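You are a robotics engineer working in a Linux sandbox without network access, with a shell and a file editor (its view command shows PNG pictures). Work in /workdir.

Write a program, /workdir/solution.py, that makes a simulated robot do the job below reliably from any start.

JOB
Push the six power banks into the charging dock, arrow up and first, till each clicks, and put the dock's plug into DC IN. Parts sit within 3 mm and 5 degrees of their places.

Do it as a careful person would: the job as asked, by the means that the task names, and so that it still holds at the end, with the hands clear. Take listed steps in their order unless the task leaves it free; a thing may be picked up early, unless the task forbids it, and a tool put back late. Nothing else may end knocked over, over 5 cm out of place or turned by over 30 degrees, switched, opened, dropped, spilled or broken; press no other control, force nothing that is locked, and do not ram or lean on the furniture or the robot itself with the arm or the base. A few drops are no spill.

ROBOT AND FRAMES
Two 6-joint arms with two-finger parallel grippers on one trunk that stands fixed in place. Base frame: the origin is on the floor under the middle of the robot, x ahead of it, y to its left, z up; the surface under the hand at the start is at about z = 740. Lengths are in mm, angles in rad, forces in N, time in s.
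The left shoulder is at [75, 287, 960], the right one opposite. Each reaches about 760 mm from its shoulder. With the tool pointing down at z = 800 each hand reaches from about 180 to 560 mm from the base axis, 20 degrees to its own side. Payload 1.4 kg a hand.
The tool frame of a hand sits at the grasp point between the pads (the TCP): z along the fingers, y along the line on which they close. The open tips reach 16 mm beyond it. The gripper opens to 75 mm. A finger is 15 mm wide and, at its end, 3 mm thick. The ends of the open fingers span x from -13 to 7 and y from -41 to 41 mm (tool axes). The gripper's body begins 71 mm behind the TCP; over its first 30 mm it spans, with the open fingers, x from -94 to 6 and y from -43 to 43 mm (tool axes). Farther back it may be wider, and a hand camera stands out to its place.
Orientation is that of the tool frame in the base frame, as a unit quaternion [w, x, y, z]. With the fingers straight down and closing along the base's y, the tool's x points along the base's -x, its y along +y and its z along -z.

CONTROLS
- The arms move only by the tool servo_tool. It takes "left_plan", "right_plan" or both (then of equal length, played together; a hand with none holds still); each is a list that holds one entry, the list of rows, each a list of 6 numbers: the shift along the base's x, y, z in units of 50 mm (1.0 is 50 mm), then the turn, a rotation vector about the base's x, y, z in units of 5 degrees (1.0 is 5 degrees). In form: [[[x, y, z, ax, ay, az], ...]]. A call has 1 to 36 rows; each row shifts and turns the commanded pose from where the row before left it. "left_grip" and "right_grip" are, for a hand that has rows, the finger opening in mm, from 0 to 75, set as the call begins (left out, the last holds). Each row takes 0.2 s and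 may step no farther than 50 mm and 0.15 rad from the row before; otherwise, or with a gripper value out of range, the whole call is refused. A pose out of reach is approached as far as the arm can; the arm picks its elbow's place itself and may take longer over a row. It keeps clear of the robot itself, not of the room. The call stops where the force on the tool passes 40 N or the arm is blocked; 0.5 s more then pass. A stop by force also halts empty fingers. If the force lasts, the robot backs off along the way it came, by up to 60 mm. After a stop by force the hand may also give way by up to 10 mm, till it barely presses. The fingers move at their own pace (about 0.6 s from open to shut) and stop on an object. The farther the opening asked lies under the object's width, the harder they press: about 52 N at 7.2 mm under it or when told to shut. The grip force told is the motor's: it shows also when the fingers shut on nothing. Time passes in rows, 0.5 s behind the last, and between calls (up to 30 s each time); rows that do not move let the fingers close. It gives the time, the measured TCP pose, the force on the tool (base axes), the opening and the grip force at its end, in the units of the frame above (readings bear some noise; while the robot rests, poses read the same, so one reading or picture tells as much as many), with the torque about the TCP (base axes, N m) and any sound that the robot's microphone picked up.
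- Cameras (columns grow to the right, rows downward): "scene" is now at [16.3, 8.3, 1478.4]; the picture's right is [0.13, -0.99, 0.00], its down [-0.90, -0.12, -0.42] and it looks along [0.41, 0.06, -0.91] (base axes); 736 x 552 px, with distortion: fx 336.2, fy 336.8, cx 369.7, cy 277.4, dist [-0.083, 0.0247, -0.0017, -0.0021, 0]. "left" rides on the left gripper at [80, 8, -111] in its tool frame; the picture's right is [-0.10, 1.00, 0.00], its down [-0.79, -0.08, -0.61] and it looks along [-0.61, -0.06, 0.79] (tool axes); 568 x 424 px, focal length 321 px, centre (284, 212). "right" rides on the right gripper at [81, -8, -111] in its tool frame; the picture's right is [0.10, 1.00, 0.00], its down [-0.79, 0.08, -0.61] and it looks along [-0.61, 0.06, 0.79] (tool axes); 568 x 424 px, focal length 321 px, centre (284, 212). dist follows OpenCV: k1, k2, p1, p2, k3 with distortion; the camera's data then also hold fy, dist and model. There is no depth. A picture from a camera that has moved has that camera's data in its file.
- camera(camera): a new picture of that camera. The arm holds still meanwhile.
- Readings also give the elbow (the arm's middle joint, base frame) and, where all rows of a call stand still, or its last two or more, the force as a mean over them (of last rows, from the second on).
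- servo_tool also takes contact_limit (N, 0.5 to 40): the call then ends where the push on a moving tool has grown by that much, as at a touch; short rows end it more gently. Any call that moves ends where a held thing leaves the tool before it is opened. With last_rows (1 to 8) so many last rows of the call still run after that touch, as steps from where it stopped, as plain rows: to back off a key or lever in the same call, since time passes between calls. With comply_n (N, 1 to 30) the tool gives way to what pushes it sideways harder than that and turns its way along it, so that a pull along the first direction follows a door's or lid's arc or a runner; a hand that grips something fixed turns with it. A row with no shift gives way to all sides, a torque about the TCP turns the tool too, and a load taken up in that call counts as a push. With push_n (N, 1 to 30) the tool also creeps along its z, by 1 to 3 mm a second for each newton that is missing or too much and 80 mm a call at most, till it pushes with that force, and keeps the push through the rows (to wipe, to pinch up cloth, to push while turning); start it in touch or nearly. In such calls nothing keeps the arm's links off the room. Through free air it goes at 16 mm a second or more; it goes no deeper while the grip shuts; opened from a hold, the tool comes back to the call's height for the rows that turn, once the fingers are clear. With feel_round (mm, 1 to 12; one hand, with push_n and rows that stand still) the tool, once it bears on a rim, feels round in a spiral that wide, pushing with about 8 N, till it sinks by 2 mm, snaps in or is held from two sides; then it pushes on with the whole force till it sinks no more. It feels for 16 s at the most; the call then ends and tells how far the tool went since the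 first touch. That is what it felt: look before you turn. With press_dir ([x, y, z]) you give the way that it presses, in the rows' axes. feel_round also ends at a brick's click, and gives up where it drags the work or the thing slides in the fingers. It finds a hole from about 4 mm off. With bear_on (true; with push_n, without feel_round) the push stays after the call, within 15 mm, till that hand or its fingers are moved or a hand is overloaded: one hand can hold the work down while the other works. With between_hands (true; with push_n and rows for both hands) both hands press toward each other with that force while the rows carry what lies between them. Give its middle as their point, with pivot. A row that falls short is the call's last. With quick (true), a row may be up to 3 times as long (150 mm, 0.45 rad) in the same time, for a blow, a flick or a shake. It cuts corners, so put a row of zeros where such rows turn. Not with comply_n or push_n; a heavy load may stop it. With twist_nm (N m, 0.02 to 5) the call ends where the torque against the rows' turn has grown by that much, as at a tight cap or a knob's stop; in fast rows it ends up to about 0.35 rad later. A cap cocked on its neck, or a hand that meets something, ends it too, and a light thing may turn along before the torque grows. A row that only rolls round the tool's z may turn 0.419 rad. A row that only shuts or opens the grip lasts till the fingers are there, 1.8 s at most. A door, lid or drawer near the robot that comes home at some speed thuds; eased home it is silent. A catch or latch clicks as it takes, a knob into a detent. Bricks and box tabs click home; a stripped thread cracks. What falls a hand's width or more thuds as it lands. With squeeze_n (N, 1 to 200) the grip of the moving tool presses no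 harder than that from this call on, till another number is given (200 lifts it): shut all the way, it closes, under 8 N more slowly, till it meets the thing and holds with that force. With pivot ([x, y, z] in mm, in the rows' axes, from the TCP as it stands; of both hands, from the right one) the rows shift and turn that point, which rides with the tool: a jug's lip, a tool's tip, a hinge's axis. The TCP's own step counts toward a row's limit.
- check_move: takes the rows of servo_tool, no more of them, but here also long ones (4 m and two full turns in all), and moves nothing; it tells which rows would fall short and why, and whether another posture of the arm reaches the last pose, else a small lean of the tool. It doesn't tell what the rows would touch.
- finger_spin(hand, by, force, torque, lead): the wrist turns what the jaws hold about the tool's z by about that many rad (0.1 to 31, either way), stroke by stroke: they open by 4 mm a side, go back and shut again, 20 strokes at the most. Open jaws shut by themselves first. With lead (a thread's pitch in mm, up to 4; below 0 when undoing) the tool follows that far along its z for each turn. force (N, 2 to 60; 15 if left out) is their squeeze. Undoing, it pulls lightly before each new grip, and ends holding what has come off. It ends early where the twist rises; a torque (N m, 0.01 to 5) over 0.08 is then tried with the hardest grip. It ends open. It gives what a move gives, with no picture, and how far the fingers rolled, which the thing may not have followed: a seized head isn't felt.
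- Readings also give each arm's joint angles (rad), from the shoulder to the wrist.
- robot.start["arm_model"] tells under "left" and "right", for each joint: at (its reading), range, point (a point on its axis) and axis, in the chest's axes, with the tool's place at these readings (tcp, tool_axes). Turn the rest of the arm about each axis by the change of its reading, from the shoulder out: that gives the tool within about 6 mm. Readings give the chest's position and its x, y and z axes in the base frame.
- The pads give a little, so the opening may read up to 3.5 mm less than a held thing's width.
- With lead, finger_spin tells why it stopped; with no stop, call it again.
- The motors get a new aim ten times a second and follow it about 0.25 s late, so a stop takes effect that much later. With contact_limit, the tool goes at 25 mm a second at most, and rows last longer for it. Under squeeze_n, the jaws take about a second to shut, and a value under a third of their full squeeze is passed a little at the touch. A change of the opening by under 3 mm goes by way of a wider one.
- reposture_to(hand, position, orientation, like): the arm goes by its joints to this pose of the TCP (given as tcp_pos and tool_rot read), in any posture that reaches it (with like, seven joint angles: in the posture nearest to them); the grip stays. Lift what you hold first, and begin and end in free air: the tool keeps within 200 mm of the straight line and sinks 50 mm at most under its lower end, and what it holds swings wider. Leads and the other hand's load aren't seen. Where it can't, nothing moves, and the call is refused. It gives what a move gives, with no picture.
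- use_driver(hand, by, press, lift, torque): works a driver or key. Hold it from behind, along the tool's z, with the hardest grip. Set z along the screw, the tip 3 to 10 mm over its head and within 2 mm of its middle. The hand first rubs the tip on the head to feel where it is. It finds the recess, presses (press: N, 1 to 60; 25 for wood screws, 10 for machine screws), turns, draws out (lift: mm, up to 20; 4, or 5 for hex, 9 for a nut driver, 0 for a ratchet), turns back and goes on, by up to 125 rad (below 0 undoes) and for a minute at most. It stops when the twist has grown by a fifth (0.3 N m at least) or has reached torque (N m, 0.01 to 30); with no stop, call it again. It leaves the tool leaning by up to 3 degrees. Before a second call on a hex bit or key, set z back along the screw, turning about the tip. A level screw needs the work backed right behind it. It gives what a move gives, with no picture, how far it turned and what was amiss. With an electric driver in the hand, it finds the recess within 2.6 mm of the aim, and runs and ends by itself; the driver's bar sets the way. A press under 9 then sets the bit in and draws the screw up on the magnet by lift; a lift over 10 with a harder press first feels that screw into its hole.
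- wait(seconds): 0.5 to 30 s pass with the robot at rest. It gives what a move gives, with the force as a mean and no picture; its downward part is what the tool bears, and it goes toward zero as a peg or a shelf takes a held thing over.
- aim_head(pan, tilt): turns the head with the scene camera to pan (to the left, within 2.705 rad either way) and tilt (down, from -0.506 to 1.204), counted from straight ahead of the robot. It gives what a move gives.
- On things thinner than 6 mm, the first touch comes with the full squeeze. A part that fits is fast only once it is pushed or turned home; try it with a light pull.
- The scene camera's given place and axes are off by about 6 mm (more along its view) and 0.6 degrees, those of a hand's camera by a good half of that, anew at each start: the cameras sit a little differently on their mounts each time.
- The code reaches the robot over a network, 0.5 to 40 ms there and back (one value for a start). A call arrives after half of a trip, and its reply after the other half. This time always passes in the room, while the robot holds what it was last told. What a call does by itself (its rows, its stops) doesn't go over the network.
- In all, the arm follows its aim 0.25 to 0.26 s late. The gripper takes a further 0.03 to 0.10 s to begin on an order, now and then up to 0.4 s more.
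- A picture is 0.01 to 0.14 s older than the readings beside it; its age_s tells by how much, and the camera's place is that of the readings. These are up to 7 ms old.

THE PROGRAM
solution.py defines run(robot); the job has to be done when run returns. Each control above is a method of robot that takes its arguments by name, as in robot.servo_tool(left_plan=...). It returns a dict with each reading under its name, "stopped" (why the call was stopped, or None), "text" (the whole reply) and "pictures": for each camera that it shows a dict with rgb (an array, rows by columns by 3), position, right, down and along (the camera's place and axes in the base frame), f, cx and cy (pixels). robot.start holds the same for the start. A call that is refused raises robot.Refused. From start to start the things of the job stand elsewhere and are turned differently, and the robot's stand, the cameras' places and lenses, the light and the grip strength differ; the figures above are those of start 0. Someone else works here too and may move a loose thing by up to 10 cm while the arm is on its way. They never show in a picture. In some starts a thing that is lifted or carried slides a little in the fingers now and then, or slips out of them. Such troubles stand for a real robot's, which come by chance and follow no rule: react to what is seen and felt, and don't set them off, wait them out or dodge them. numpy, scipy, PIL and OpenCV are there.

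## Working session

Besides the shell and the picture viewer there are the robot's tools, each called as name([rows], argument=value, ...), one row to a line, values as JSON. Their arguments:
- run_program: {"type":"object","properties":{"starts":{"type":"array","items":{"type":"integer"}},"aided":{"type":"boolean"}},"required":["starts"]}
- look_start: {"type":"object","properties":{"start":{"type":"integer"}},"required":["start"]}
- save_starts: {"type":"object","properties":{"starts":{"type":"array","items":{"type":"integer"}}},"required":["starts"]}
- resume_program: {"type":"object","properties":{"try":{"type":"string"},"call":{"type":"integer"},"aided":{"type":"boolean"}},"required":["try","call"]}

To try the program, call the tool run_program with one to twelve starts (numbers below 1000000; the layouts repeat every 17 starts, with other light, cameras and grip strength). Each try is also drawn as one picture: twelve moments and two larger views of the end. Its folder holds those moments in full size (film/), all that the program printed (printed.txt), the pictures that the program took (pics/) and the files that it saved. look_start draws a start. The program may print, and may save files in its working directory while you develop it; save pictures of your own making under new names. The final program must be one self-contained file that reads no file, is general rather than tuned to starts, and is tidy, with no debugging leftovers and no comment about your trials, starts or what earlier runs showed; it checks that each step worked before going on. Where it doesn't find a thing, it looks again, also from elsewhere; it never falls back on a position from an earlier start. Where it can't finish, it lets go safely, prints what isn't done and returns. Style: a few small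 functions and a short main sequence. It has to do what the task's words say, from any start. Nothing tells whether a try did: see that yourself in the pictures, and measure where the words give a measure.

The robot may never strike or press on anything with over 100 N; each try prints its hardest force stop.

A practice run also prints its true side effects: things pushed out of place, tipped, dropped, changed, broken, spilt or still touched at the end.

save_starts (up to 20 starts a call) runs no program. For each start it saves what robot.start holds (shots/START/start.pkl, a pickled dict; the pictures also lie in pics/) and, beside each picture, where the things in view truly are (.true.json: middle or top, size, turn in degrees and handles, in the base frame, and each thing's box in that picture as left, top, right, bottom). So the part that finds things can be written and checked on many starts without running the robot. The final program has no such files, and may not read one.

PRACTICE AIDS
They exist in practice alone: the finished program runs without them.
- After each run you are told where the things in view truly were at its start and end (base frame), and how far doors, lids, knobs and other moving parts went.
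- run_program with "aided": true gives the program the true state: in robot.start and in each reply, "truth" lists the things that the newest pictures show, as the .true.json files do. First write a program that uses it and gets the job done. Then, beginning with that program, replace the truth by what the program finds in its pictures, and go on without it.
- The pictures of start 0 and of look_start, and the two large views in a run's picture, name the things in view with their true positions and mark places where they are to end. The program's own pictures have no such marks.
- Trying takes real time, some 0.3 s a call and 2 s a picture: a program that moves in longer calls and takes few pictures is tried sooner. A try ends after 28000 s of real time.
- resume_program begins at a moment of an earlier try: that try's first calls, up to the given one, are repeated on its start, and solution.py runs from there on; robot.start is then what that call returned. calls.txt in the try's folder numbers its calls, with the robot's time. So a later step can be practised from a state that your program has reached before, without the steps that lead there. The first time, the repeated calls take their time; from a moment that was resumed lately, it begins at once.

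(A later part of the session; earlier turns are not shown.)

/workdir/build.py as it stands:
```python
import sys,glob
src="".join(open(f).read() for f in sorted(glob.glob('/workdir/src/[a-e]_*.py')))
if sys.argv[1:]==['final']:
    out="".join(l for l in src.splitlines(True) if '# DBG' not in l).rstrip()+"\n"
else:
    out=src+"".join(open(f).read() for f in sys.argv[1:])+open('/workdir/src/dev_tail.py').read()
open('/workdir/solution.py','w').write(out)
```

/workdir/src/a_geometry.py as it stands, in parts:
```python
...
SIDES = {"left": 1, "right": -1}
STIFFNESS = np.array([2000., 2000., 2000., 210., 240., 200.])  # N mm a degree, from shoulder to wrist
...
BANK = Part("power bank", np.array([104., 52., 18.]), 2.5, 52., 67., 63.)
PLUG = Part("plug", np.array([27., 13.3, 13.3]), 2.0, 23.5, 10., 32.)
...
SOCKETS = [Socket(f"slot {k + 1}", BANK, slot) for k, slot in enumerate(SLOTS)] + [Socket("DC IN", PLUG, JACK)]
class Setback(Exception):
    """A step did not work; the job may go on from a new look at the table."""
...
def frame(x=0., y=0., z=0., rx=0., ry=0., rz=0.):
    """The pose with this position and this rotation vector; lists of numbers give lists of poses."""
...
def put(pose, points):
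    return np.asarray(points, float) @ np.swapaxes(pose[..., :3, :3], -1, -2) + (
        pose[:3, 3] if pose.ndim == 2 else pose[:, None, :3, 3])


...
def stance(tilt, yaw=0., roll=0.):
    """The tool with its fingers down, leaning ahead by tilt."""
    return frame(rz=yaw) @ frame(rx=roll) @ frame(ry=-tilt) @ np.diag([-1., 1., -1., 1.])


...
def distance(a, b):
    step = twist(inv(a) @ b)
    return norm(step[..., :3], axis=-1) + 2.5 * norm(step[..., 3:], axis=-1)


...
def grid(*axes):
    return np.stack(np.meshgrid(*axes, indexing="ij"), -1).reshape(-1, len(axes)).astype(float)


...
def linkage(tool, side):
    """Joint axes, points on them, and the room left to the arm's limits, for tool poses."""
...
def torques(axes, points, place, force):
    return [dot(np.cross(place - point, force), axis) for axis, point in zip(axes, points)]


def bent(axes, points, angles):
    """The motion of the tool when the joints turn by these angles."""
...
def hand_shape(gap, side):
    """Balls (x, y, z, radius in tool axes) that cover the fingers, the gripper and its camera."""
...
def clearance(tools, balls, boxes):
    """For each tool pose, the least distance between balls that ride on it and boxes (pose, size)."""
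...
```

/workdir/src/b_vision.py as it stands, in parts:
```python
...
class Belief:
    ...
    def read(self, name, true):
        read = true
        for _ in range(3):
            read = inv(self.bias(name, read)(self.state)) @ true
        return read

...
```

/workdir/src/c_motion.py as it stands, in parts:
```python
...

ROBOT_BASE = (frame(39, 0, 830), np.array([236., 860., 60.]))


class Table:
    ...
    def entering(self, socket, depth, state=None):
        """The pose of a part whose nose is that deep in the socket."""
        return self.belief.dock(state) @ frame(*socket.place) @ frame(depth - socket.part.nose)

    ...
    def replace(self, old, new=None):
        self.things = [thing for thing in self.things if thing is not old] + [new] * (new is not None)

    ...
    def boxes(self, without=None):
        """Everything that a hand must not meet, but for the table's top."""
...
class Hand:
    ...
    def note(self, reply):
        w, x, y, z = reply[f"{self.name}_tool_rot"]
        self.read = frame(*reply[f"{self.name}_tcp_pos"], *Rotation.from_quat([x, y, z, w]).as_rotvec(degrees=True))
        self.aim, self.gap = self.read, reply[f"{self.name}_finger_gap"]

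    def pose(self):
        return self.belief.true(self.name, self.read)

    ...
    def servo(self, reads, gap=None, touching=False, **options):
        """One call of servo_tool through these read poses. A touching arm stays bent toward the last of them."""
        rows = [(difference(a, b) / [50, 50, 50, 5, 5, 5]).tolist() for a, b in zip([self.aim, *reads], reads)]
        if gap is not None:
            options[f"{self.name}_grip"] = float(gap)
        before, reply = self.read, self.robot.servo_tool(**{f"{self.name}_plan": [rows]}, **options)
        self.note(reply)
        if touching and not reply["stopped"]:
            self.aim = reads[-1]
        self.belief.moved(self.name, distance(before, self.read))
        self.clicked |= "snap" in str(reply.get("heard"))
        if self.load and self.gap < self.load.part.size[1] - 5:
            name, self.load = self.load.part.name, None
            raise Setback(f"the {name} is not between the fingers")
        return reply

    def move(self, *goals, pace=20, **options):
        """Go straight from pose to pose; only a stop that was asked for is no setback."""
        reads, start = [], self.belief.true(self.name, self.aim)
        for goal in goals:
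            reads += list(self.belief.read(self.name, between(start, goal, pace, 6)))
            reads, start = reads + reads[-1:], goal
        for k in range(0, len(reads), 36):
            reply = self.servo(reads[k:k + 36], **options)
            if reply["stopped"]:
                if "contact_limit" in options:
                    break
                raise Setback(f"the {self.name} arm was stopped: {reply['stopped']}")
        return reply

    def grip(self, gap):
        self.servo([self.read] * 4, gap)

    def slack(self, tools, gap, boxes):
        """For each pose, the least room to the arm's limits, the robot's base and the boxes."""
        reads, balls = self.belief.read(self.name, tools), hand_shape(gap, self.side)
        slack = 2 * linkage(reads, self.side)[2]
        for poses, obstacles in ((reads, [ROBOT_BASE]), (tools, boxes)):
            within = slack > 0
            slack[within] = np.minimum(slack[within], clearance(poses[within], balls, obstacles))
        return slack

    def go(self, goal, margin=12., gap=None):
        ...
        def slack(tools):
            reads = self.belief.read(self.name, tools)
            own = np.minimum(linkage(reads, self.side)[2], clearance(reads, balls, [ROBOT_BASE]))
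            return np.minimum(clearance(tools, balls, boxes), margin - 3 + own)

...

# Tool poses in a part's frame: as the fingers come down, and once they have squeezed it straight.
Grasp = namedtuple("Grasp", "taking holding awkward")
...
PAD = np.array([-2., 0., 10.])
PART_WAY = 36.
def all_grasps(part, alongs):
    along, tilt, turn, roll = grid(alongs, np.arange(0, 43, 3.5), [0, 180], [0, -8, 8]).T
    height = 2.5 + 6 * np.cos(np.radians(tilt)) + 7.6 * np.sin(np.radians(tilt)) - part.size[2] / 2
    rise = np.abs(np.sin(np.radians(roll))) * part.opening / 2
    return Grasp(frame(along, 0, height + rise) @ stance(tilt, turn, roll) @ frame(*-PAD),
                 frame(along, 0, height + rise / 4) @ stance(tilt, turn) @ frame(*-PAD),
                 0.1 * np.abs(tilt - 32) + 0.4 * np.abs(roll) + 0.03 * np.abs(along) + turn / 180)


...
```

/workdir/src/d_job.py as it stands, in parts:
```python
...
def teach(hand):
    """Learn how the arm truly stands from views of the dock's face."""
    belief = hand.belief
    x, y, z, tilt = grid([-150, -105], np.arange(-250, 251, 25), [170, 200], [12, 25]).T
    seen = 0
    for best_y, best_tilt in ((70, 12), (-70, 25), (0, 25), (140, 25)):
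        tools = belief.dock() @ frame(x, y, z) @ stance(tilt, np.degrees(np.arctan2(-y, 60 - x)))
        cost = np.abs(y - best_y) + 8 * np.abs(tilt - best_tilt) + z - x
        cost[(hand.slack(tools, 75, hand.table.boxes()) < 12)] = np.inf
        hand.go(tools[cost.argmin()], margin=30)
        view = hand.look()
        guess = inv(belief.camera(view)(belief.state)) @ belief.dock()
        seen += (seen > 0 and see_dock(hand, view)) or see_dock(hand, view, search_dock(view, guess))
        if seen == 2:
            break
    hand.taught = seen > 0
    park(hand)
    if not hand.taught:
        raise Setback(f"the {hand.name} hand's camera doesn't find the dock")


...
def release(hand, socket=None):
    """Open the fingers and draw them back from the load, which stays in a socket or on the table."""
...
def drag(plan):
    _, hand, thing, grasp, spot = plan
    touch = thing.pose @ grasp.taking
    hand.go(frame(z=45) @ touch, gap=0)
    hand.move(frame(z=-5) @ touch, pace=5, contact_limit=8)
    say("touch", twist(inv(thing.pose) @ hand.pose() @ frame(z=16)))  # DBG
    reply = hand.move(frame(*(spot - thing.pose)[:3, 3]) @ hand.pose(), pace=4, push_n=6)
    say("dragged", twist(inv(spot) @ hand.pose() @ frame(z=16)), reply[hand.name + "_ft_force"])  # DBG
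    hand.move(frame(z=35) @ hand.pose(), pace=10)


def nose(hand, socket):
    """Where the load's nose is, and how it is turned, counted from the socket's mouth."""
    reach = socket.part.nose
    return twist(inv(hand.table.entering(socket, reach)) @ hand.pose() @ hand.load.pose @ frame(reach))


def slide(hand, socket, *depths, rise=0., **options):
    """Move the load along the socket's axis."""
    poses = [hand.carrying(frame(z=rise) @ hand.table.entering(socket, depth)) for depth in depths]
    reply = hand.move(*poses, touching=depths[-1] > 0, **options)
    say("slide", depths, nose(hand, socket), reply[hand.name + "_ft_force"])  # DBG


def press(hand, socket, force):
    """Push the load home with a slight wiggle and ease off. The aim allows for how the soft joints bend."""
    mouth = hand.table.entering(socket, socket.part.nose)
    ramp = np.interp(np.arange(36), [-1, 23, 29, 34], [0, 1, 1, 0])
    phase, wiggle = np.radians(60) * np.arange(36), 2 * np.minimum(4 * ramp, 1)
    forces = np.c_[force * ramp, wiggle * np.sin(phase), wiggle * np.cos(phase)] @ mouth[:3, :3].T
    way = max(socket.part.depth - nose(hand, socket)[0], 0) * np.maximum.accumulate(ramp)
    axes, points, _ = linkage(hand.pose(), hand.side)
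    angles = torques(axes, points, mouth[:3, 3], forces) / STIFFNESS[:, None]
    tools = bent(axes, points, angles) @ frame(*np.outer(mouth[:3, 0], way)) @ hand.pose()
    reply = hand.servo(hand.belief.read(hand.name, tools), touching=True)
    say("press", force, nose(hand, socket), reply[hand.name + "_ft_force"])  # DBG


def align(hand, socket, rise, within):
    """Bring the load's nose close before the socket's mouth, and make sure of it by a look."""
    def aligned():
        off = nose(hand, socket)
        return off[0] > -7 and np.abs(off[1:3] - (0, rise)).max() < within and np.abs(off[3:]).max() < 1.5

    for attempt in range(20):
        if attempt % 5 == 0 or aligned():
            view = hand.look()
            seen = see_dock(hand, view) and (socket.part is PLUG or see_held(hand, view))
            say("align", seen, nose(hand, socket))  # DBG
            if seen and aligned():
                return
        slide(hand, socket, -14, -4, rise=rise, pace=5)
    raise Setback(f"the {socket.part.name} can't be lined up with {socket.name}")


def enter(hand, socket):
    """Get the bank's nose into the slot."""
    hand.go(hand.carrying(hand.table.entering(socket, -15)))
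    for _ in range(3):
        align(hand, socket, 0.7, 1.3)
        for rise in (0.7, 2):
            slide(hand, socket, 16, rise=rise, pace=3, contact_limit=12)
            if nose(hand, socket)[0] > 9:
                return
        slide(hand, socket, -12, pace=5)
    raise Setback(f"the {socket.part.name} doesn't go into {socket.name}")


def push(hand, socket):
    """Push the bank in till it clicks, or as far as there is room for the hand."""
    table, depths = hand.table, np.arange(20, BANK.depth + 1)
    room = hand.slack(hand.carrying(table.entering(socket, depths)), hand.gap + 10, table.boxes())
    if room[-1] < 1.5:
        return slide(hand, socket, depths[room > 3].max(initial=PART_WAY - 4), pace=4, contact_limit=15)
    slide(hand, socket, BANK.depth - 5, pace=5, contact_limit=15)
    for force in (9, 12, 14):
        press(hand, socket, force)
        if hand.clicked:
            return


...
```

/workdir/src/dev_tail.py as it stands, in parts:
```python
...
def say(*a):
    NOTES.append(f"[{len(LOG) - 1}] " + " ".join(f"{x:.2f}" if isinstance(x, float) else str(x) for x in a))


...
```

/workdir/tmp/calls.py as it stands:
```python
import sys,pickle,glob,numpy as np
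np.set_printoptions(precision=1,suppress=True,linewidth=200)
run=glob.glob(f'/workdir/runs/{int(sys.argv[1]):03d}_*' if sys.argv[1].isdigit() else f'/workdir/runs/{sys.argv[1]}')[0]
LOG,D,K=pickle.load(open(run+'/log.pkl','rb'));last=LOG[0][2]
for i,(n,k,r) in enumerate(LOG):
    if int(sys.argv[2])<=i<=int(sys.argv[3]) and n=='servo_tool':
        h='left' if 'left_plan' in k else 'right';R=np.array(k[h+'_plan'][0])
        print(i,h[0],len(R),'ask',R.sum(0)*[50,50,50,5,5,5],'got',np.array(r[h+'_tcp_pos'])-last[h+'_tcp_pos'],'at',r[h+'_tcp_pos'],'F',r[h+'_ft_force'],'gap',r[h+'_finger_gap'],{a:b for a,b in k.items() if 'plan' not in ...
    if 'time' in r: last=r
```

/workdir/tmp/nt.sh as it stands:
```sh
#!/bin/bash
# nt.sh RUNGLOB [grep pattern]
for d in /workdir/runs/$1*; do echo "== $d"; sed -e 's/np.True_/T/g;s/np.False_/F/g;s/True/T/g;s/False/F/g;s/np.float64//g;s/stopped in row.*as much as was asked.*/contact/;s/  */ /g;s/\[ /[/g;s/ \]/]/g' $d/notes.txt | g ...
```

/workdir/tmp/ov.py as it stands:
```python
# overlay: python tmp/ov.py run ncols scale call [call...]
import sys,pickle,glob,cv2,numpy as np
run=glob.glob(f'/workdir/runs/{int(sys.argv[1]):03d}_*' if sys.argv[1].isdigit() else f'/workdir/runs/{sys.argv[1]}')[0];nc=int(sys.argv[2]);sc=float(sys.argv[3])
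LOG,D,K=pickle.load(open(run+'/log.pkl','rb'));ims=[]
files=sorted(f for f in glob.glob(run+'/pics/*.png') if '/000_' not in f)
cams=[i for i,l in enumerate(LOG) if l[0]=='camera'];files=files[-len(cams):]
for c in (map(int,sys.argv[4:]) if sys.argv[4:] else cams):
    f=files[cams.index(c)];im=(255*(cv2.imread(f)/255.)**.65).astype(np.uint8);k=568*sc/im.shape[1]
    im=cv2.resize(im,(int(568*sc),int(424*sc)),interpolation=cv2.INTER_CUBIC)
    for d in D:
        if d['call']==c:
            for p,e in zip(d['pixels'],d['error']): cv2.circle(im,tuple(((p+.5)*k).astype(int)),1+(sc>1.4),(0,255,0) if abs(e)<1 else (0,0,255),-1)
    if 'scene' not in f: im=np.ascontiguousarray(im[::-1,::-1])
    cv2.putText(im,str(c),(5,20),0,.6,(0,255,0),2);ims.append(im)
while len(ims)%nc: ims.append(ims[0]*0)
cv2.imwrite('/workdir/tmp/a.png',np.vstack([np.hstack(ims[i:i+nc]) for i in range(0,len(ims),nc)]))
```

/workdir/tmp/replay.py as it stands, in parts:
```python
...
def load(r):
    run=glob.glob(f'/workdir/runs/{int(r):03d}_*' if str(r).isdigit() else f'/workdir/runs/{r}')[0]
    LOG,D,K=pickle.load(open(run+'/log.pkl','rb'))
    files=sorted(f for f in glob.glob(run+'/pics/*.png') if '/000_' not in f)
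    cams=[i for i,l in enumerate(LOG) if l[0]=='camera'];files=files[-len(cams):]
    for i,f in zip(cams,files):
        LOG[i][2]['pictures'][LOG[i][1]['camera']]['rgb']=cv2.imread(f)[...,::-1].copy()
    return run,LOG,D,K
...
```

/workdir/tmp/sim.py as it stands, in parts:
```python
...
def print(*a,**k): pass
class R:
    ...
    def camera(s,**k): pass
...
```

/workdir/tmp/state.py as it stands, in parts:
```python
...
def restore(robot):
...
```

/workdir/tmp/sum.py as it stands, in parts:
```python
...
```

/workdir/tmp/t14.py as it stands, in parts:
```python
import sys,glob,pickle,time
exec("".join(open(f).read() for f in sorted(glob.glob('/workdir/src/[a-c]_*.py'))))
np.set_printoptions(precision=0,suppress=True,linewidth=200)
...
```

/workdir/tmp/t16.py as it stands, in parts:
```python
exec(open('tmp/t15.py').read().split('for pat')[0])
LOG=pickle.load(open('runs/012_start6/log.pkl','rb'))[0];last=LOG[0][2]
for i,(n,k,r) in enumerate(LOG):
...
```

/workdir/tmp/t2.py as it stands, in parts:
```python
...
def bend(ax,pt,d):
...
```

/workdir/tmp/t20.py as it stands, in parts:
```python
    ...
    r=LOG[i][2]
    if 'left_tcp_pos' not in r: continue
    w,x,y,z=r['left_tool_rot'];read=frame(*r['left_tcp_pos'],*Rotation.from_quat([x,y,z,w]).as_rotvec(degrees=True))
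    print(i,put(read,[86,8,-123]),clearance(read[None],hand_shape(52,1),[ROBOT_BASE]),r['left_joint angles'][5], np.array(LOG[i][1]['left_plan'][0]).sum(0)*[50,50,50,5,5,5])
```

run_program(starts=[18,20,22,34])

```text
start 18: the program ran to its end; ended at 441 s after 253 calls; force stops 0; side effects: none; picture: runs/018_start18/film.png
truly, at the start (base frame, mm): rental power bank middle [393.0, 520.0, 749.0], turned -19.0 degrees; rental power bank middle [291.0, 556.0, 749.0], turned -41.0 degrees; rental power bank middle [348.0, 308.0, 749.0], turned -35.0 degrees; rental power bank middle [292.0, 435.0, 749.0], turned -47.0 degrees; rental power bank middle [541.0, 160.0, 749.0], turned 35.0 degrees; rental power bank middle [502.0, 61.0, 749.0], turned -109.0 degrees; dock plug middle [657.0, 108.0, 747.0], turned -49.0 degrees
truly, at the end (base frame, mm): rental power bank middle [494.0, 313.0, 774.0], turned -45.0 degrees; rental power bank middle [439.0, 368.0, 822.0], turned -45.0 degrees; rental power bank middle [439.0, 368.0, 774.0], turned -45.0 degrees; rental power bank middle [549.0, 258.0, 822.0], turned -45.0 degrees; rental power bank middle [494.0, 313.0, 822.0], turned -45.0 degrees; rental power bank middle [549.0, 258.0, 774.0], turned -45.0 degrees; dock plug middle [578.0, 194.0, 798.0], turned -46.0 degrees
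advance: the power bank is not between the fingers
advance: the power bank is not between the fingers
advance: the power bank is not between the fingers
All six power banks and the plug have clicked home.

start 20: the program ran to its end; ended at 523 s after 294 calls; force stops 0; side effects: none; picture: runs/018_start20/film.png
truly, at the start (base frame, mm): rental power bank middle [421.0, 156.0, 749.0], turned -96.0 degrees; rental power bank middle [451.0, 267.0, 749.0], turned -101.0 degrees; rental power bank middle [317.0, 73.0, 749.0], turned -85.0 degrees; rental power bank middle [231.0, 210.0, 749.0], turned -75.0 degrees; rental power bank middle [311.0, -90.0, 749.0], turned -33.0 degrees; rental power bank middle [316.0, -239.0, 749.0], turned -174.0 degrees; dock plug middle [412.0, -346.0, 747.0], turned -95.0 degrees; dock cord middle [426.0, -447.0, 743.0]; dock leaflet middle [623.0, -14.0, 873.0], turned -91.0 degrees
truly, at the end (base frame, mm): rental power bank middle [421.0, 0.0, 822.0], turned -90.0 degrees; rental power bank middle [421.0, -78.0, 822.0], turned -90.0 degrees; rental power bank middle [421.0, 0.0, 774.0], turned -90.0 degrees; rental power bank middle [421.0, -156.0, 822.0], turned -90.0 degrees; rental power bank middle [421.0, -156.0, 774.0], turned -90.0 degrees; rental power bank middle [421.0, -78.0, 774.0], turned -90.0 degrees; dock plug middle [396.0, -222.0, 798.0], turned -90.0 degrees; dock cord middle [435.0, -381.0, 752.0]
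advance: row 1 steps farther than a row can; nothing moved
advance: row 1 steps farther than a row can; nothing moved
advance: row 1 steps farther than a row can; nothing moved
advance: row 1 steps farther than a row can; nothing moved
All six power banks and the plug have clicked home.

start 22: the program ran to its end; ended at 1259 s after 609 calls; force stops 0; side effects: none; picture: runs/018_start22/film.png
truly, at the start (base frame, mm): rental power bank middle [424.0, 58.0, 749.0], turned -71.0 degrees; rental power bank middle [406.0, 190.0, 749.0], turned -91.0 degrees; rental power bank middle [275.0, -7.0, 749.0], turned -82.0 degrees; rental power bank middle [240.0, 170.0, 749.0], turned -115.0 degrees; rental power bank middle [223.0, -129.0, 749.0], turned 11.0 degrees; rental power bank middle [244.0, -322.0, 749.0], turned 154.0 degrees; dock plug middle [422.0, -384.0, 747.0], turned -92.0 degrees; dock cord middle [428.0, -493.0, 743.0]; dock leaflet middle [677.0, -32.0, 873.0], turned -90.0 degrees
truly, at the end (base frame, mm): rental power bank middle [421.0, -50.0, 774.0], turned -90.0 degrees; rental power bank middle [421.0, -128.0, 774.0], turned -90.0 degrees; rental power bank middle [421.0, -50.0, 822.0], turned -90.0 degrees; rental power bank middle [421.0, -206.0, 822.0], turned -90.0 degrees; rental power bank middle [421.0, -206.0, 774.0], turned -90.0 degrees; rental power bank middle [421.0, -128.0, 822.0], turned -90.0 degrees; dock plug middle [395.0, -272.0, 799.0], turned -89.0 degrees; dock cord middle [435.0, -430.0, 753.0]
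advance: row 1 steps farther than a row can; nothing moved
advance: row 1 steps farther than a row can; nothing moved
advance: row 1 steps farther than a row can; nothing moved
advance: the plug doesn't go into DC IN
advance: the plug doesn't go into DC IN
advance: the plug doesn't go into DC IN
advance: the plug doesn't go into DC IN
All six power banks and the plug have clicked home.

start 34: the program ran to its end; ended at 661 s after 357 calls; force stops 1, the hardest at 40 N; side effects: none; picture: runs/018_start34/film.png
truly, at the start (base frame, mm): rental power bank middle [438.0, 203.0, 749.0], turned -77.0 degrees; rental power bank middle [498.0, 333.0, 749.0], turned -100.0 degrees; rental power bank middle [277.0, 131.0, 749.0], turned -50.0 degrees; rental power bank middle [327.0, 329.0, 749.0], turned -119.0 degrees; rental power bank middle [212.0, -15.0, 749.0], turned -13.0 degrees; rental power bank middle [344.0, -48.0, 749.0], turned -169.0 degrees; dock plug middle [365.0, -269.0, 747.0], turned -89.0 degrees; dock cord middle [415.0, -390.0, 743.0]; dock leaflet middle [654.0, -20.0, 873.0], turned -81.0 degrees
truly, at the end (base frame, mm): rental power bank middle [421.0, -28.0, 774.0], turned -90.0 degrees; rental power bank middle [421.0, 50.0, 822.0], turned -90.0 degrees; rental power bank middle [421.0, -28.0, 822.0], turned -90.0 degrees; rental power bank middle [421.0, -106.0, 774.0], turned -90.0 degrees; rental power bank middle [421.0, -106.0, 822.0], turned -90.0 degrees; rental power bank middle [421.0, 50.0, 774.0], turned -90.0 degrees; dock plug middle [395.0, -172.0, 799.0], turned -90.0 degrees; dock cord middle [434.0, -333.0, 753.0]
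advance: the power bank is no longer where it was
advance: row 1 steps farther than a row can; nothing moved
advance: row 1 steps farther than a row can; nothing moved
All six power banks and the plug have clicked home.
```

```bash
cd /workdir && python tmp/sum.py 18
```

```text
018_start18 | 1l@16> hh| 1l@33 aa* p| 2l@55 aaa| 2l@75 * p| 3l@89 aa* p| 4l@112 SLIP !120:is not between the fingers| 4l@125 aa| 4l@143 * p| 5l@157 aa* p| 6l@178 SLIP !186:is not between the fingers| 6l@191 SLIP !201:is not between the fingers| 6l@206 aaa* p| Pl@231 aa* pp
018_start20 | 1l@16> c| 1l@33 aa| 1l@51 * p| 2r@65 !71:row 1 steps farther than a row can; nothing m| 2r@76 !82:row 1 steps farther than a row can; nothing m| 2r@87 !93:row 1 steps farther than a row can; nothing m| 2l@98 aa| 2l@116 * p| 3r@130 !136:row 1 steps farther than a row can; nothing m| 3r@141 aa| 3l@159 * p| 4l@173 aa* p| 5l@195 aaaa* p| 6l@220>| 6r@237 aa| 6l@256 * p| Pr@268 aa* pp
018_start22 | 1l@16 aa| 1l@34 * p| 2l@48 aaa| 2l@71 * p| 3l@85>| 3r@103 !109:row 1 steps farther than a row can; nothing m| 3r@114 !120:row 1 steps farther than a row can; nothing m| 3r@125 hhhhhhhhhhhhhhhhhh A? haac| 3r@146 * p| 4r@160 !166:row 1 steps farther than a row can; nothing m| 4r@171 aaa* p| 5r@196 aa| 5l@215 * p| 6l@229>| 6r@246 aa* p| Pr@267 aaappaappaaaappaappaaaappaapp !344:the plug doesn't go into DC IN c| Pr@353 aappaappaaappaappaaappaap !416:the plug doesn't go into DC IN c| Pr@425 aappaaappaappaaaappaappaaapp !493:the plug doesn't go into DC IN c| Pr@502 aappaaaapaaapaaappaappaaap !576:the plug doesn't go into DC IN c| Pr@585 aap* p
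018_start34 | 1l@19 aaa| 1l@39 * p| 2l@56 !60:is no longer where it was| 2l@68 aaac| 2r@88 pp STOP99:d): the force on the tool passed p| 2r@102 * p| 3l@119 aaa| 3l@139 * p| 4l@156 aa* p| 5l@195>| 5r@227 aa* p| 6l@267D c| 6r@274 !280:row 1 steps farther than a row can; nothing m| 6r@285> !291:row 1 steps farther than a row can; nothing m| 6l@296>| 6r@313 aa* p| Pr@334 aap* p
```

```bash
cd /workdir && python tmp/calls.py 018_start20 69 73 | cut -c1-200; tmp/nt.sh 018_start22 . 120 | awk '/PLAN DC IN/{c++} c==1' | grep -v 'slide (-' | head -36;  tmp/nt.sh 018_start22 . 120 | awk '/PLAN DC IN/{c++} c==5' | grep -v 'slide (-'
```

```text
70 r 13 ask [  64.2  162.9 -132.5    3.2  -17.5   39.2] got [ 0.2  0.9 -0.8] at [239.2, -275.4, 903.3] F [1.2, -0.9, 1.1] gap 62.8 {}  t 124.6
71 r 36 ask [  47.5  120.5 -115.5    2.2  -13.1   29.1] got [-0.1  0.   0. ] at [239.1, -275.4, 903.3] F [-0.2, -2.0, 2.3] gap 62.8 {'contact_limit': 14}  t 125.3
72 l 2 ask [ 0.  0.  0.  0. -0. -0.] got [0. 0. 0.] at [169.0, 519.9, 1023.5] F [1.0, -0.1, -0.6] gap 75.1 {}  t 126.3
73 r 2 ask [ 0.  0.  0.  0. -0. -0.] got [0. 0. 0.] at [239.1, -275.4, 903.3] F [1.7, -0.5, 2.1] gap 62.8 {}  t 127.2
[267] PLAN DC IN right 12.17 [402. -389. -5.] grasp [-6. 0. 5. 0. -38. 0.] F
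[269] lying 0.86 [-0.33 -0.38 0.43 -0. -0. 1.87]
[271] lying 0.68 [-0.84 -0.97 -0.16 -0.02 0. -2.03]
[273] down [-0.02 -0.25 -0.44 0.09 -0.12 -0.2]
[274] gap 13.00
[276] held 0.68 0 [-0.1 0.2 0.52 -0.41 -0.47 0.14]
[278] align T [-12.81 -0.52 -9.12 -0.29 -0.35 0.]
[283] align T [-5.02 0.97 0.88 0.14 -0.2 -0.11]
[285] align T [-3.96 -0.77 0.93 0.05 -0.24 -0.08]
[286] slide (5,) [3.56 -0.09 -0.04 -0.25 0.79 0.24] [-3.9, 0.4, 3.1]
[287] press 10 [6.81 -0.89 -0.71 -0.35 2.01 0.38] [-9.5, 0.2, 13.5]
[288] press 13 [8.87 -0.61 -0.73 -0.49 2.65 0.66] [-4.6, 0.2, 10.4]
[290] align T [-11.96 0.26 -1.08 -0.01 0.45 0.2]
[296] align T [-4.41 0.69 2.08 0.37 0.16 0.27]
[297] slide (5,) [2.58 -0.54 0.42 0.11 0.46 0.25] [-2.0, -0.5, 0.7]
[298] press 10 [6.82 -0.01 -0.45 -0.06 1.42 0.62] [-7.2, -0.8, 13.2]
[299] press 13 [8.53 -0.54 -0.12 -0.1 1.7 0.7] [-1.9, 1.2, 6.4]
[301] align T [-10.55 0.26 -0.09 -0.14 0.22 0.12]
[304] align T [-3.55 1.75 0.81 0.33 -0.04 0.49]
[308] align T [-3.15 1.31 -0.11 -0.17 0.04 0.11]
[310] align T [-5.04 -0.02 -0.66 0.37 0.12 -0.01]
[311] slide (5,) [3.9 0.73 -0.28 0.16 0.51 0.12] [-6.6, -1.4, 5.3]
[312] press 10 [7.36 -1.06 -0.31 0.01 0.99 0.15] [-6.2, -0.3, 10.9]
[313] press 13 [7.52 -0.46 -0.19 0.15 1.15 0.41] [-3.6, 0.1, 8.1]
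[315] align T [-12.31 -1.3 -0.74 -0.29 0.15 0.05]
[320] align T [-5.16 0.72 1.16 0.21 0.11 0.52]
[321] slide (5,) [2.24 -0.33 0.84 -0.01 0.48 -0.07] [-2.8, 0.4, -1.1]
[322] press 10 [6.44 -0.52 -0.08 -0.04 1.47 -0.13] [-7.6, -0.5, 9.4]
[323] press 13 [7.39 -0.11 0.05 -0.1 2.09 -0.05] [-4.6, 0.2, 9.0]
[325] align T [-12.24 0.16 -1.44 -0.14 0.45 -0.05]
[328] align T [-3.19 1.11 3.65 0.23 -0.43 0.16]
[331] align T [-3.56 0.88 3.55 -0.37 -0.18 0.03]
[333] align T [-4.1 0.29 3.38 0.3 -0.08 0.36]
[334] slide (5,) [2.25 0.05 1.09 -0.12 0.56 -0.06] [-2.6, 0.3, 0.3]
[335] press 10 [6.93 -0.57 0.57 -0.1 1.19 -0.23] [-6.4, 1.4, 11.9]
[336] press 13 [7.14 -0.76 0.23 -0.24 1.92 -0.31] [-6.6, 0.5, 12.3]
[585] PLAN DC IN right 0.97 [302. -257. 47.] grasp [-6. 0. 8. 8. -38. -3.] F
[587] lying 0.71 [3.11 0.31 0.27 -0.03 -0. -0.76]
[589] lying 0.71 [0.08 -0.39 0.28 0.01 -0.02 -0.21]
[591] down [0.29 -0.93 -0.63 -0.01 0.03 0.02]
[592] gap 13.00
[594] held 0.58 0 [-3.17 0.01 0.21 -0.54 -0.84 -0.51]
[596] align T [-14.29 0.8 -10.46 0.08 0.14 -0.25]
[598] align T [-3.43 0.71 1.49 0.02 -0.33 0.26]
[599] slide (5,) [2.31 0.07 -0.37 -0.24 0.65 0.15] [-5.0, 0.2, 3.7]
[600] press 10 [6.66 -0.77 -1.12 -0.53 1.97 0.14] [-10.2, -0.3, 14.5]
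[601] HEARD snap
[601] press 13 [9.27 -1.09 -0.5 -0.66 2.18 0.1] [-3.2, 1.0, 8.0]
```

```bash
cd /workdir && tmp/nt.sh 018_start34 . 130 | awk '/^\[(8[0-9]|9[0-9]|10[0-9]|11[0-3]|26[7-9]|27[0-4])\]/' | cut -c1-150
```

```text
[80] slide (-14, -4) [-3.96 -0.07 1.82 0.12 -0.21 0.43] [-1.2, -1.0, 1.0]
[81] held 0.65 0 [-0.01 -0.06 -0.07 -0.13 -0.14 -0.03]
[81] align T [-4.95 -1.36 1.97 -0.05 -0.25 0.06]
[82] slide (-14, -4) [-4.23 0.65 0.47 -0.3 0.12 0.09] [-1.8, 2.5, -0.5]
[83] held 0.64 0 [0.25 -0.03 -0.22 0.08 0.07 -0.03]
[83] align T [-4.39 0.55 -0.05 -0.16 0.21 -0.04]
[84] slide (16,) [15.42 -0.64 -0.26 0.15 0.42 0.07] [-1.1, 1.7, -1.4]
[85] STOP contact
[85] slide ((36.0),) [28.47 0.54 -1.48 0.58 1.46 -0.17] [-2.4, 1.1, 2.2]
[88] PLAN slot 2 right 4.02 [369. -30. -0.] grasp [-35. 0. 3. 0. -38. 0.] F
[90] fitted 0.61 26.76 [1.76 0.2 -2.28 -0.03 -2.32 -0.05]
[92] fitted 0.60 27.18 [-7.82 0.12 -2.14 -0.04 -2.57 -0.05]
[94] down [-1.37 0.08 -0.97 -0.15 -0.21 0.1]
[95] gap 51.40
[96] slide (62.0,) [62.39 0.04 -0.11 0.07 0. -0.32] [-1.5, -2.0, 1.2]
[97] press 9 [66.17 -0.63 -0.18 -0.15 0.29 -0.64] [-4.3, -2.4, 7.3]
[98] press 12 [65.25 -0.5 -0.58 -0.5 0.8 -0.64] [-2.9, -2.2, 5.5]
[99] STOP stopped in row 21 (right hand): the force on the tool passed its limit at 40 N (the readings are from after th
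[99] press 14 [64.15 -1.71 -1.21 -0.47 2.15 -0.9] [-6.6, 0.4, -1.1]
[102] PLAN slot 2 right 7.95 [404. -33. -1.] grasp [-35. 0. 3. 0. -42. 0.] F
[104] fitted 0.51 62.61 [-2.39 0.43 -0.69 -0.03 -0.1 -0.31]
[106] fitted 0.58 62.09 [-2.91 0.53 -0.26 -0.01 0.18 -0.46]
[108] down [-0.14 -0.45 -0.96 0.16 -0.05 -0.01]
[109] gap 51.60
[110] slide (62.0,) [63.06 -0.7 0.95 -0.07 -0.35 -0.05] [0.3, 2.8, 2.5]
[111] HEARD snap
[111] press 9 [66.79 0.96 0.92 0.48 0.05 -0.12] [0.6, 0.6, 3.8]
[267] survey {'power bank': 1, 'plug': 1} [[344, -274, 1], [191, -20, 77]]
[267] PLAN slot 6 left 47.14 [191. -20. 77.] drag [0. -2. 15. 0. 0. -80.] [237. -39. 77.]
[269] STOP contact
[269] touch [-0.14 0.69 12.65 -115.67 -137.73 -0.62]
[270] dragged [2.54 13.43 11.97 -114.3 -136.15 -5.] [-4.4, 3.6, 5.9]
[274] survey {'power bank': 1, 'plug': 1} [[229, -33, 78], [345, -274, 0]]
[274] PLAN slot 6 right 6.10 [229. -33. 78.] grasp [-10. 0. 7. 8. -28. -2.] F
```

```bash
cd /workdir && cat > tmp/t21.py <<'E'
# calls in which the arm fell far short of its rows
import sys,glob,pickle
exec("".join(open(f).read() for f in sorted(glob.glob('/workdir/src/[a-c]_*.py'))))
np.set_printoptions(precision=1,suppress=True,linewidth=200)
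def rd(r,h):
    w,x,y,z=r[h+'_tool_rot'];return frame(*r[h+'_tcp_pos'],*Rotation.from_quat([x,y,z,w]).as_rotvec(degrees=True))
for d in sorted(glob.glob(f'/workdir/runs/{sys.argv[1]}*')):
    LOG=pickle.load(open(d+'/log.pkl','rb'))[0];last=LOG[0][2];prev=-9
    for i,(n,k,r) in enumerate(LOG):
        if n=='servo_tool' and not r['stopped']:
            h='left' if 'left_plan' in k else 'right';ask=np.array(k[h+'_plan'][0]).sum(0)[:3]*50
            got=np.array(r[h+'_tcp_pos'])-last[h+'_tcp_pos']
            if norm(ask-got)>14:
                T=rd(r,h)
                if i>prev+3: print(d[-11:],i,h[0],'short',norm(ask-got).round(),'tcp',T[:3,3],'cam',put(T,[86,8*SIDES[h],-123]),np.round(r[h+'_joint angles'],2),'base',clearance(T[None],hand_shape(63,SIDES[h]),[ROBOT_BASE]))
                prev=i
        if 'time' in r and 'left_tcp_pos' in r: last=r
E
python tmp/t21.py 018 | cut -c1-190
```

```text
018_start18 9 r short 129.0 tcp [492.8 -91.5 929.5] cam [ 465.7 -195.7 1034.4] [ 0.5  1.   0.   0.5  1.5  1.4 -0.7] base [302.6]
018_start20 66 r short 193.0 tcp [ 238.9 -276.2  904.4] cam [ 128.7 -331.7  990.2] [-0.1 -0.4  0.   2.5  0.8  1.3 -0.3] base [79.9]
018_start20 77 r short 190.0 tcp [ 239.3 -273.8  903.3] cam [ 129.3 -331.1  988.2] [-0.1 -0.4  0.   2.5  0.8  1.3 -0.3] base [79.5]
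018_start20 88 r short 190.0 tcp [ 239.7 -274.9  902. ] cam [ 129.4 -331.6  986.9] [-0.1 -0.4  0.   2.5  0.8  1.3 -0.3] base [79.6]
018_start20 131 r short 198.0 tcp [ 235.5 -280.5  905.3] cam [ 125.  -335.1  991.3] [-0.1 -0.4  0.   2.5  0.9  1.3 -0.3] base [77.6]
018_start22 104 r short 298.0 tcp [ 247.6 -280.1  930.9] cam [ 123.6 -315.6 1008.1] [-0.  -0.5  0.   2.4  0.9  1.4 -0.1] base [104.]
018_start22 115 r short 294.0 tcp [ 249.7 -275.8  929.2] cam [ 125.1 -311.1 1005.5] [ 0.  -0.5  0.   2.4  0.8  1.4 -0.1] base [104.6]
018_start22 161 r short 260.0 tcp [ 241.9 -272.3  923.1] cam [ 125.2 -312.5 1008.8] [ 0.1 -0.5  0.   2.4  0.9  1.5 -0.1] base [91.3]
018_start34 271 l short 14.0 tcp [246.5 -47.1 804.5] cam [162.7 -25.1 927.3] [1.  0.7 0.  1.6 0.8 1.5 0.9] base [46.6]
018_start34 275 r short 254.0 tcp [ 216.  -269.4  925.1] cam [ 114.2 -331.6 1016.5] [-0.  -0.5  0.   2.4  1.   1.3 -0.3] base [72.5]
018_start34 286 r short 312.0 tcp [ 216.6 -284.5  935.3] cam [ 107.3 -324.4 1030.5] [-0.  -0.5  0.   2.4  1.1  1.4 -0.2] base [80.9]
```

```bash
cd /workdir && tmp/nt.sh 018_start22 . 130 | awk '/^\[(12[5-9]|13[0-9]|14[0-4])\]/' | grep -v 'held 0.[01]' | cut -c1-120; python tmp/ov.py 018_start22 3 1.1 134 136 139 2>&1 | tail -1
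```

```text
[125] survey {'power bank': 4, 'plug': 1} [[311, -12, 49], [231, -326, -118], [236, 171, -27], [214, -131, 100], [405, -
[125] PLAN slot 3 right 1.10 [214. -131. 100.] grasp [0. 0. 7. 8. -42. -3.] F
[127] lying 0.54 [6.2 -0.94 0.34 0.02 -0.03 0.09]
[129] lying 0.72 [-1.92 0.4 -0.06 0.02 -0.04 0.06]
[131] down [0.39 0.85 -0.52 -0.19 -0.04 0.01]
[132] gap 52.30
[134] held 0.34 0 [-0.62 -0.05 -1.25 -2.93 0.24 0.05]
[134] held 0.28 8 [-0.41 -0.15 -1.32 -2.06 -7.52 -0.15]
[134] held 0.30 -8 [-1.16 -0.08 -1.09 -1.76 8.05 0.27]
[134] held 0.25 -16 [0.37 0.57 2.34 -2.33 8.19 1.29]
[136] held 0.27 0 [-2.03 0.23 -0.88 -0.66 -1.35 0.62]
[136] held 0.29 -8 [-1.63 0.43 0.49 -1.84 4.56 0.92]
[136] held 0.29 -16 [-1.26 0.62 2.28 -1.38 10.18 1.3]
[136] align F [-16.53 1.12 0.5 0.43 0.2 0.19]
[137] slide (-14, -4) [-4.21 -1.39 -1.17 -0.28 -0.02 -0.43] [-2.8, 0.8, 2.0]
[138] slide (-14, -4) [-4.87 0.37 1.68 -0.06 -0.02 0.27] [-1.8, 0.3, 1.7]
[139] held 0.27 0 [-2.09 -0.29 -2.79 -1.72 1.07 -0.68]
[139] held 0.62 8 [-0.34 0.03 -2.86 -7.34 -7.53 -1.09]
[139] align T [-6.33 1.35 -1.65 -7.48 0.44 0.08]
[140] slide (-14, -4) [-3.05 -0.19 1.52 0.01 -0.09 -0.59] [-1.5, 0.2, -0.7]
[141] held 0.66 0 [0.07 0.03 -0.13 -0.84 -0.13 0.19]
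[141] align T [-3.09 0.24 1.47 -0.79 -0.19 -0.36]
[142] slide (16,) [14.99 -0.83 -0.8 -0.19 0.4 0.25] [-0.6, 1.1, 0.4]
[143] STOP contact
[143] slide ((39.0),) [35.63 -1.46 -1.3 -0.12 0.32 -0.16] [-2.4, 1.9, 4.2]
```

```bash
cd /workdir && python - <<'E'
import glob,re
for d in sorted(glob.glob('runs/01[78]_*')):
    L=open(d+'/notes.txt').read().split('\n')
    for i,l in enumerate(L):
        m=re.search(r'PLAN (.*?) grasp \[(.*?)\]',l)
        if m and 5<abs(float(m[2].split()[3]))<13:
            seg=[]
            for x in L[i+1:]:
                if 'PLAN' in x or 'slide (16' in x: break
                seg.append(x)
            g=[x.split()[-1] for x in seg if ' gap ' in x];h=[x for x in seg if ' held ' in x and float(x.split()[2])>=.36]
            if g: print(d[-11:],l[:22],[round(float(v)) for v in m[2].split()],g,[(x.split()[2],x.split()[3],x.split('[')[2].split()[3]) for x in h][:3])
E
```

```text
017_start18 [274] PLAN DC IN left  [-3, 0, 8, -8, -42, 3] ['12.60'] [('0.54', '0', '-0.09')]
017_start22 [16] PLAN slot 1 left  [-40, 0, 8, -8, -38, 3] ['52.40'] [('0.53', '0', '3.96'), ('0.83', '0', '3.22')]
017_start22 [164] PLAN slot 4 righ [-40, 0, 7, 8, -31, -2] ['52.20'] [('0.57', '0', '-4.95'), ('0.67', '0', '-1.26'), ('0.55', '0', '-0.63')]
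018_start18 [231] PLAN DC IN left  [-3, 0, 8, -8, -42, 3] ['12.80'] [('0.57', '0', '0.5')]
018_start20 [220] PLAN slot 6 left [30, 0, 4, 8, 0, 0] ['52.50'] [('0.52', '0', '-6.08'), ('0.51', '0', '-1.57')]
018_start22 [16] PLAN slot 1 left  [-10, 0, 7, -8, -35, 2] ['51.90'] [('0.71', '0', '5.85'), ('0.61', '0', '1.42'), ('0.64', '0', '0.07')]
018_start22 [125] PLAN slot 3 righ [0, 0, 7, 8, -42, -3] ['52.30'] [('0.62', '8', '-7.34'), ('0.66', '0', '-0.84')]
018_start22 [196] PLAN slot 5 righ [-28, 0, 6, -8, -17, 1] ['52.50'] [('0.54', '0', '2.44'), ('0.67', '0', '4.41'), ('0.67', '0', '1.12')]
018_start22 [585] PLAN DC IN right [-6, 0, 8, 8, -38, -3] ['13.00'] [('0.58', '0', '-0.54')]
```

```bash
cd /workdir && python - <<'E'
p='src/c_motion.py';s=open(p).read()
s=s.replace('''ROBOT_BASE = (frame(39, 0, 830), np.array([236., 860., 60.]))
''','''ROBOT_BASE = (frame(39, 0, 830), np.array([236., 860., 60.]))
ROBOT = [ROBOT_BASE] + [(frame(55, 300 * side, 960), np.array([130., 140., 220.])) for side in SIDES.values()]
''')
s=s.replace("((reads, [ROBOT_BASE]), (tools, boxes))","((reads, ROBOT), (tools, boxes))")
s=s.replace("clearance(reads, balls, [ROBOT_BASE]))","clearance(reads, balls, ROBOT))")
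s=s.replace("the arm's limits, the robot's base and the boxes","the arm's limits, the robot itself and the boxes")
s=s.replace('''    def move(self, *goals, pace=20, **options):
        """Go straight from pose to pose; only a stop that was asked for is no setback."""''','''    def move(self, *goals, pace=20, **options):
        """Go straight from pose to pose; only a stop at a touch that was asked for is no setback."""''')
s=s.replace('''                raise Setback(f"the {self.name} arm was stopped: {reply['stopped']}")
        return reply
''','''                raise Setback(f"the {self.name} arm was stopped: {reply['stopped']}")
            if distance(self.aim, reads[k:k + 36][-1]) > 28:
                raise Setback(f"the {self.name} arm falls short of its way")
        return reply  # DBG
''')
s=s.replace('''    return Grasp(frame(along, 0, height + rise) @ stance(tilt, turn, roll) @ frame(*-PAD),
                 frame(along, 0, height + rise / 4) @ stance(tilt, turn) @ frame(*-PAD),
                 0.1 * np.abs(tilt - 32) + 0.4 * np.abs(roll) + 0.03 * np.abs(along) + turn / 180)
''','''    taking = frame(along, 0, height + rise) @ stance(tilt, turn, roll) @ frame(*-PAD)
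    straight = frame(along, 0, height + rise / 4) @ stance(tilt, turn) @ frame(*-PAD)
    awkward = 0.1 * np.abs(tilt - 32) + 0.4 * np.abs(roll) + 0.03 * np.abs(along) + turn / 180
    return Grasp(taking, straight if part is PLUG else taking, awkward)
''')
s=s.replace("as the fingers come down, and once they have squeezed it straight.","as the fingers come down, and once they hold it (they squeeze the plug straight).")
open(p,'w').write(s)
p='src/d_job.py';s=open(p).read()
s=s.replace("grid([-150, -105], np.arange(-250, 251, 25), [170, 200], [12, 25]).T","grid([-260, -150, -105], np.arange(-400, 401, 25), [170, 200], [12, 25]).T")
s=s.replace('''        cost = np.abs(y - best_y) + 8 * np.abs(tilt - best_tilt) + z - x
        cost[(hand.slack(tools, 75, hand.table.boxes()) < 12)] = np.inf
''','''        cost = np.abs(y - best_y) + 8 * np.abs(tilt - best_tilt) + z - 2 * x
        cost += 100 * np.maximum(12 - hand.slack(tools, 75, hand.table.boxes()), 0)
''')
a=s.index('def press(');b=s.index('def align(')
s=s[:a]+'''def press(hand, socket, force):
    """Push the load home with a slight wiggle and ease off. The aim allows for how the soft joints bend."""
    mouth, rows = hand.table.entering(socket, socket.part.nose), np.arange(36)
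    ramp = np.interp(rows, [-1, 9, 30, 34], [0, 1, 1, 0])
    way = np.interp(rows, [12, 28], [0, np.clip(socket.part.depth - nose(hand, socket)[0], 5, 10)])
    phase, wiggle = np.radians(60) * rows, 2 * np.minimum(2 * ramp, 1)
    forces = np.c_[force * ramp, wiggle * np.sin(phase), wiggle * np.cos(phase)] @ mouth[:3, :3].T
    axes, points, _ = linkage(hand.pose(), hand.side)
    angles = torques(axes, points, mouth[:3, 3], forces) / STIFFNESS[:, None]
    tools = bent(axes, points, angles) @ frame(*np.outer(mouth[:3, 0], way)) @ hand.pose()
    reply = hand.servo(hand.belief.read(hand.name, tools), touching=True, contact_limit=28)
    say("press", force, nose(hand, socket), reply[hand.name + "_ft_force"], (reply["stopped"] or "")[:18])  # DBG


'''+s[b:]
s=s.replace("initial=PART_WAY - 4), pace=4, contact_limit=15)","initial=PART_WAY - 4), rise=1, pace=4, contact_limit=15)")
s=s.replace("slide(hand, socket, BANK.depth - 5, pace=5, contact_limit=15)","slide(hand, socket, BANK.depth - 5, rise=1, pace=5, contact_limit=15)")
s=s.replace("for rise in (0.7, 2):\n            slide(hand, socket, 16, rise=rise, pace=3, contact_limit=12)\n            if nose(hand, socket)[0] > 9:\n                return\n","slide(hand, socket, 16, rise=1, pace=3, contact_limit=12)\n        if nose(hand, socket)[0] > 9:\n            return\n")
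s=s.replace("for _ in range(3):\n        align(hand, socket, 0.7, 1.3)","for _ in range(4):\n        align(hand, socket, 1, 1.1)")
s=s.replace("pace=4, push_n=6)","pace=4, touching=True, push_n=6)")
open(p,'w').write(s)
E
python tmp/res.py 018_start22 277 | cut -c1-20
cat > tmp/dev4.py <<'E'
def truth(robot, hand):
    r = robot.camera(camera=hand.name)
    return [(np.array(t['centre']) - (387, -272, 798), t['yaw'], t['tilt']) for t in r.get('truth', []) if 'plug' in t['name']]
def dev_run(robot):
    table, hands = restore(robot); hand = hands[1]; socket = SOCKETS[6]
    align(hand, socket, 1, .8); say(truth(robot, hand))
    slide(hand, socket, 5, rise=1, pace=2); say(truth(robot, hand))
    for f in (10, 12, 12):
        press(hand, socket, f); say(truth(robot, hand))
    release(hand, socket); say(truth(robot, hand))
E
python build.py tmp/state.py tmp/dev4.py
```

```text
Traceback (most recent call last):
  File "/workdir/tmp/res.py", line 11, in <module>
    replay(r,hook)
    ~~~~~~^^^^^^^^
  File "/workdir/tmp/replay.py", line 24, in replay
    try: g['_run'](g['Logged'](R()))
         ~~~~~~~~~^^^^^^^^^^^^^^^^^^
  File "<string>", line 1242, in run
  File "<string>", line 1230, in fill
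  File "<string>", line 1216, in attempt
  File "<string>", line 1194, in advance
  File "<string>", line 1183, in carry_out
  File "<string>", line 1119, in enter
  File "<string>", line 1106, in align
  File "<string>", line 611, in look
  File "<string>", line 1267, in call
  File "/workdir/tmp/replay.py", line 22, in call
    hook(R.n,name,g,loc);assert LOG[R.n][0]==name,(R.n,name);return LOG[R.n][2]
                                ^^^^^^^^^^^^^^^^^
AssertionError: (59, 'camera')
```

resume_program(try="018_start22", call=277, aided=true)

```text
start 22: the program ran to its end; ended at 491 s after 2 calls; force stops 6, the hardest at 69 N; side effects: none; picture: runs/019_start22/film.png
truly, at the start (base frame, mm): rental power bank middle [424.0, 58.0, 749.0], turned -71.0 degrees; rental power bank middle [406.0, 190.0, 749.0], turned -91.0 degrees; rental power bank middle [275.0, -7.0, 749.0], turned -82.0 degrees; rental power bank middle [240.0, 170.0, 749.0], turned -115.0 degrees; rental power bank middle [223.0, -129.0, 749.0], turned 11.0 degrees; rental power bank middle [244.0, -322.0, 749.0], turned 154.0 degrees; dock plug middle [422.0, -384.0, 747.0], turned -92.0 degrees; dock cord middle [428.0, -493.0, 743.0]; dock leaflet middle [677.0, -32.0, 873.0], turned -90.0 degrees
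truly, at the end (base frame, mm): rental power bank middle [421.0, -50.0, 774.0], turned -90.0 degrees; rental power bank middle [420.0, -128.0, 773.0], turned -91.0 degrees; rental power bank middle [318.0, -10.0, 749.0], turned -39.0 degrees; rental power bank middle [309.0, 63.0, 758.0], turned -44.0 degrees; rental power bank middle [391.0, -207.0, 773.0], turned -89.0 degrees; rental power bank middle [244.0, -322.0, 749.0], turned 154.0 degrees; dock plug middle [422.0, -384.0, 747.0], turned -92.0 degrees; dock cord middle [428.0, -493.0, 743.0]; dock leaflet middle [677.0, -32.0, 873.0], turned -90.0 degrees
in dev_run
    align(hand, socket, 1, .8); say(truth(robot, hand))
    ~~~~~^^^^^^^^^^^^^^^^^^^^^
  File "solution.py", line 1115, in align
    slide(hand, socket, -14, -4, rise=rise, pace=5)
    ~~~~~^^^^^^^^^^^^^^^^^^^^^^^^^^^^^^^^^^^^^^^^^^
  File "solution.py", line 1084, in slide
    reply = hand.move(*poses, touching=depths[-1] > 0, **options)
  File "solution.py", line 637, in move
    reply = self.servo(reads[k:k + 36], **options)
  File "solution.py", line 627, in servo
    raise Setback(f"the {name} is not between the fingers")
<run_path>.Setback: the plug is not between the fingers
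```

```bash
cd /workdir && tmp/nt.sh 019_start22 . 220 | sed 's/array//g' | grep -v 'slide (-'
```

```text
== /workdir/runs/019_start22
[1] align F [-53.8 -402.11 150.71 -47.79 -38.34 28.63]
[2] Traceback (most recent call last):
 File "solution.py", line 1310, in run
 _run(Logged(robot))
 ~~~~^^^^^^^^^^^^^^^
 File "solution.py", line 1269, in dev_run
 align(hand, socket, 1, .8); say(truth(robot, hand))
 ~~~~~^^^^^^^^^^^^^^^^^^^^^
 File "solution.py", line 1115, in align
 slide(hand, socket, -14, -4, rise=rise, pace=5)
 ~~~~~^^^^^^^^^^^^^^^^^^^^^^^^^^^^^^^^^^^^^^^^^^
 File "solution.py", line 1084, in slide
 reply = hand.move(*poses, touching=depths[-1] > 0, **options)
 File "solution.py", line 637, in move
 reply = self.servo(reads[k:k + 36], **options)
 File "solution.py", line 627, in servo
 raise Setback(f"the {name} is not between the fingers")
<run_path>.Setback: the plug is not between the fingers
```

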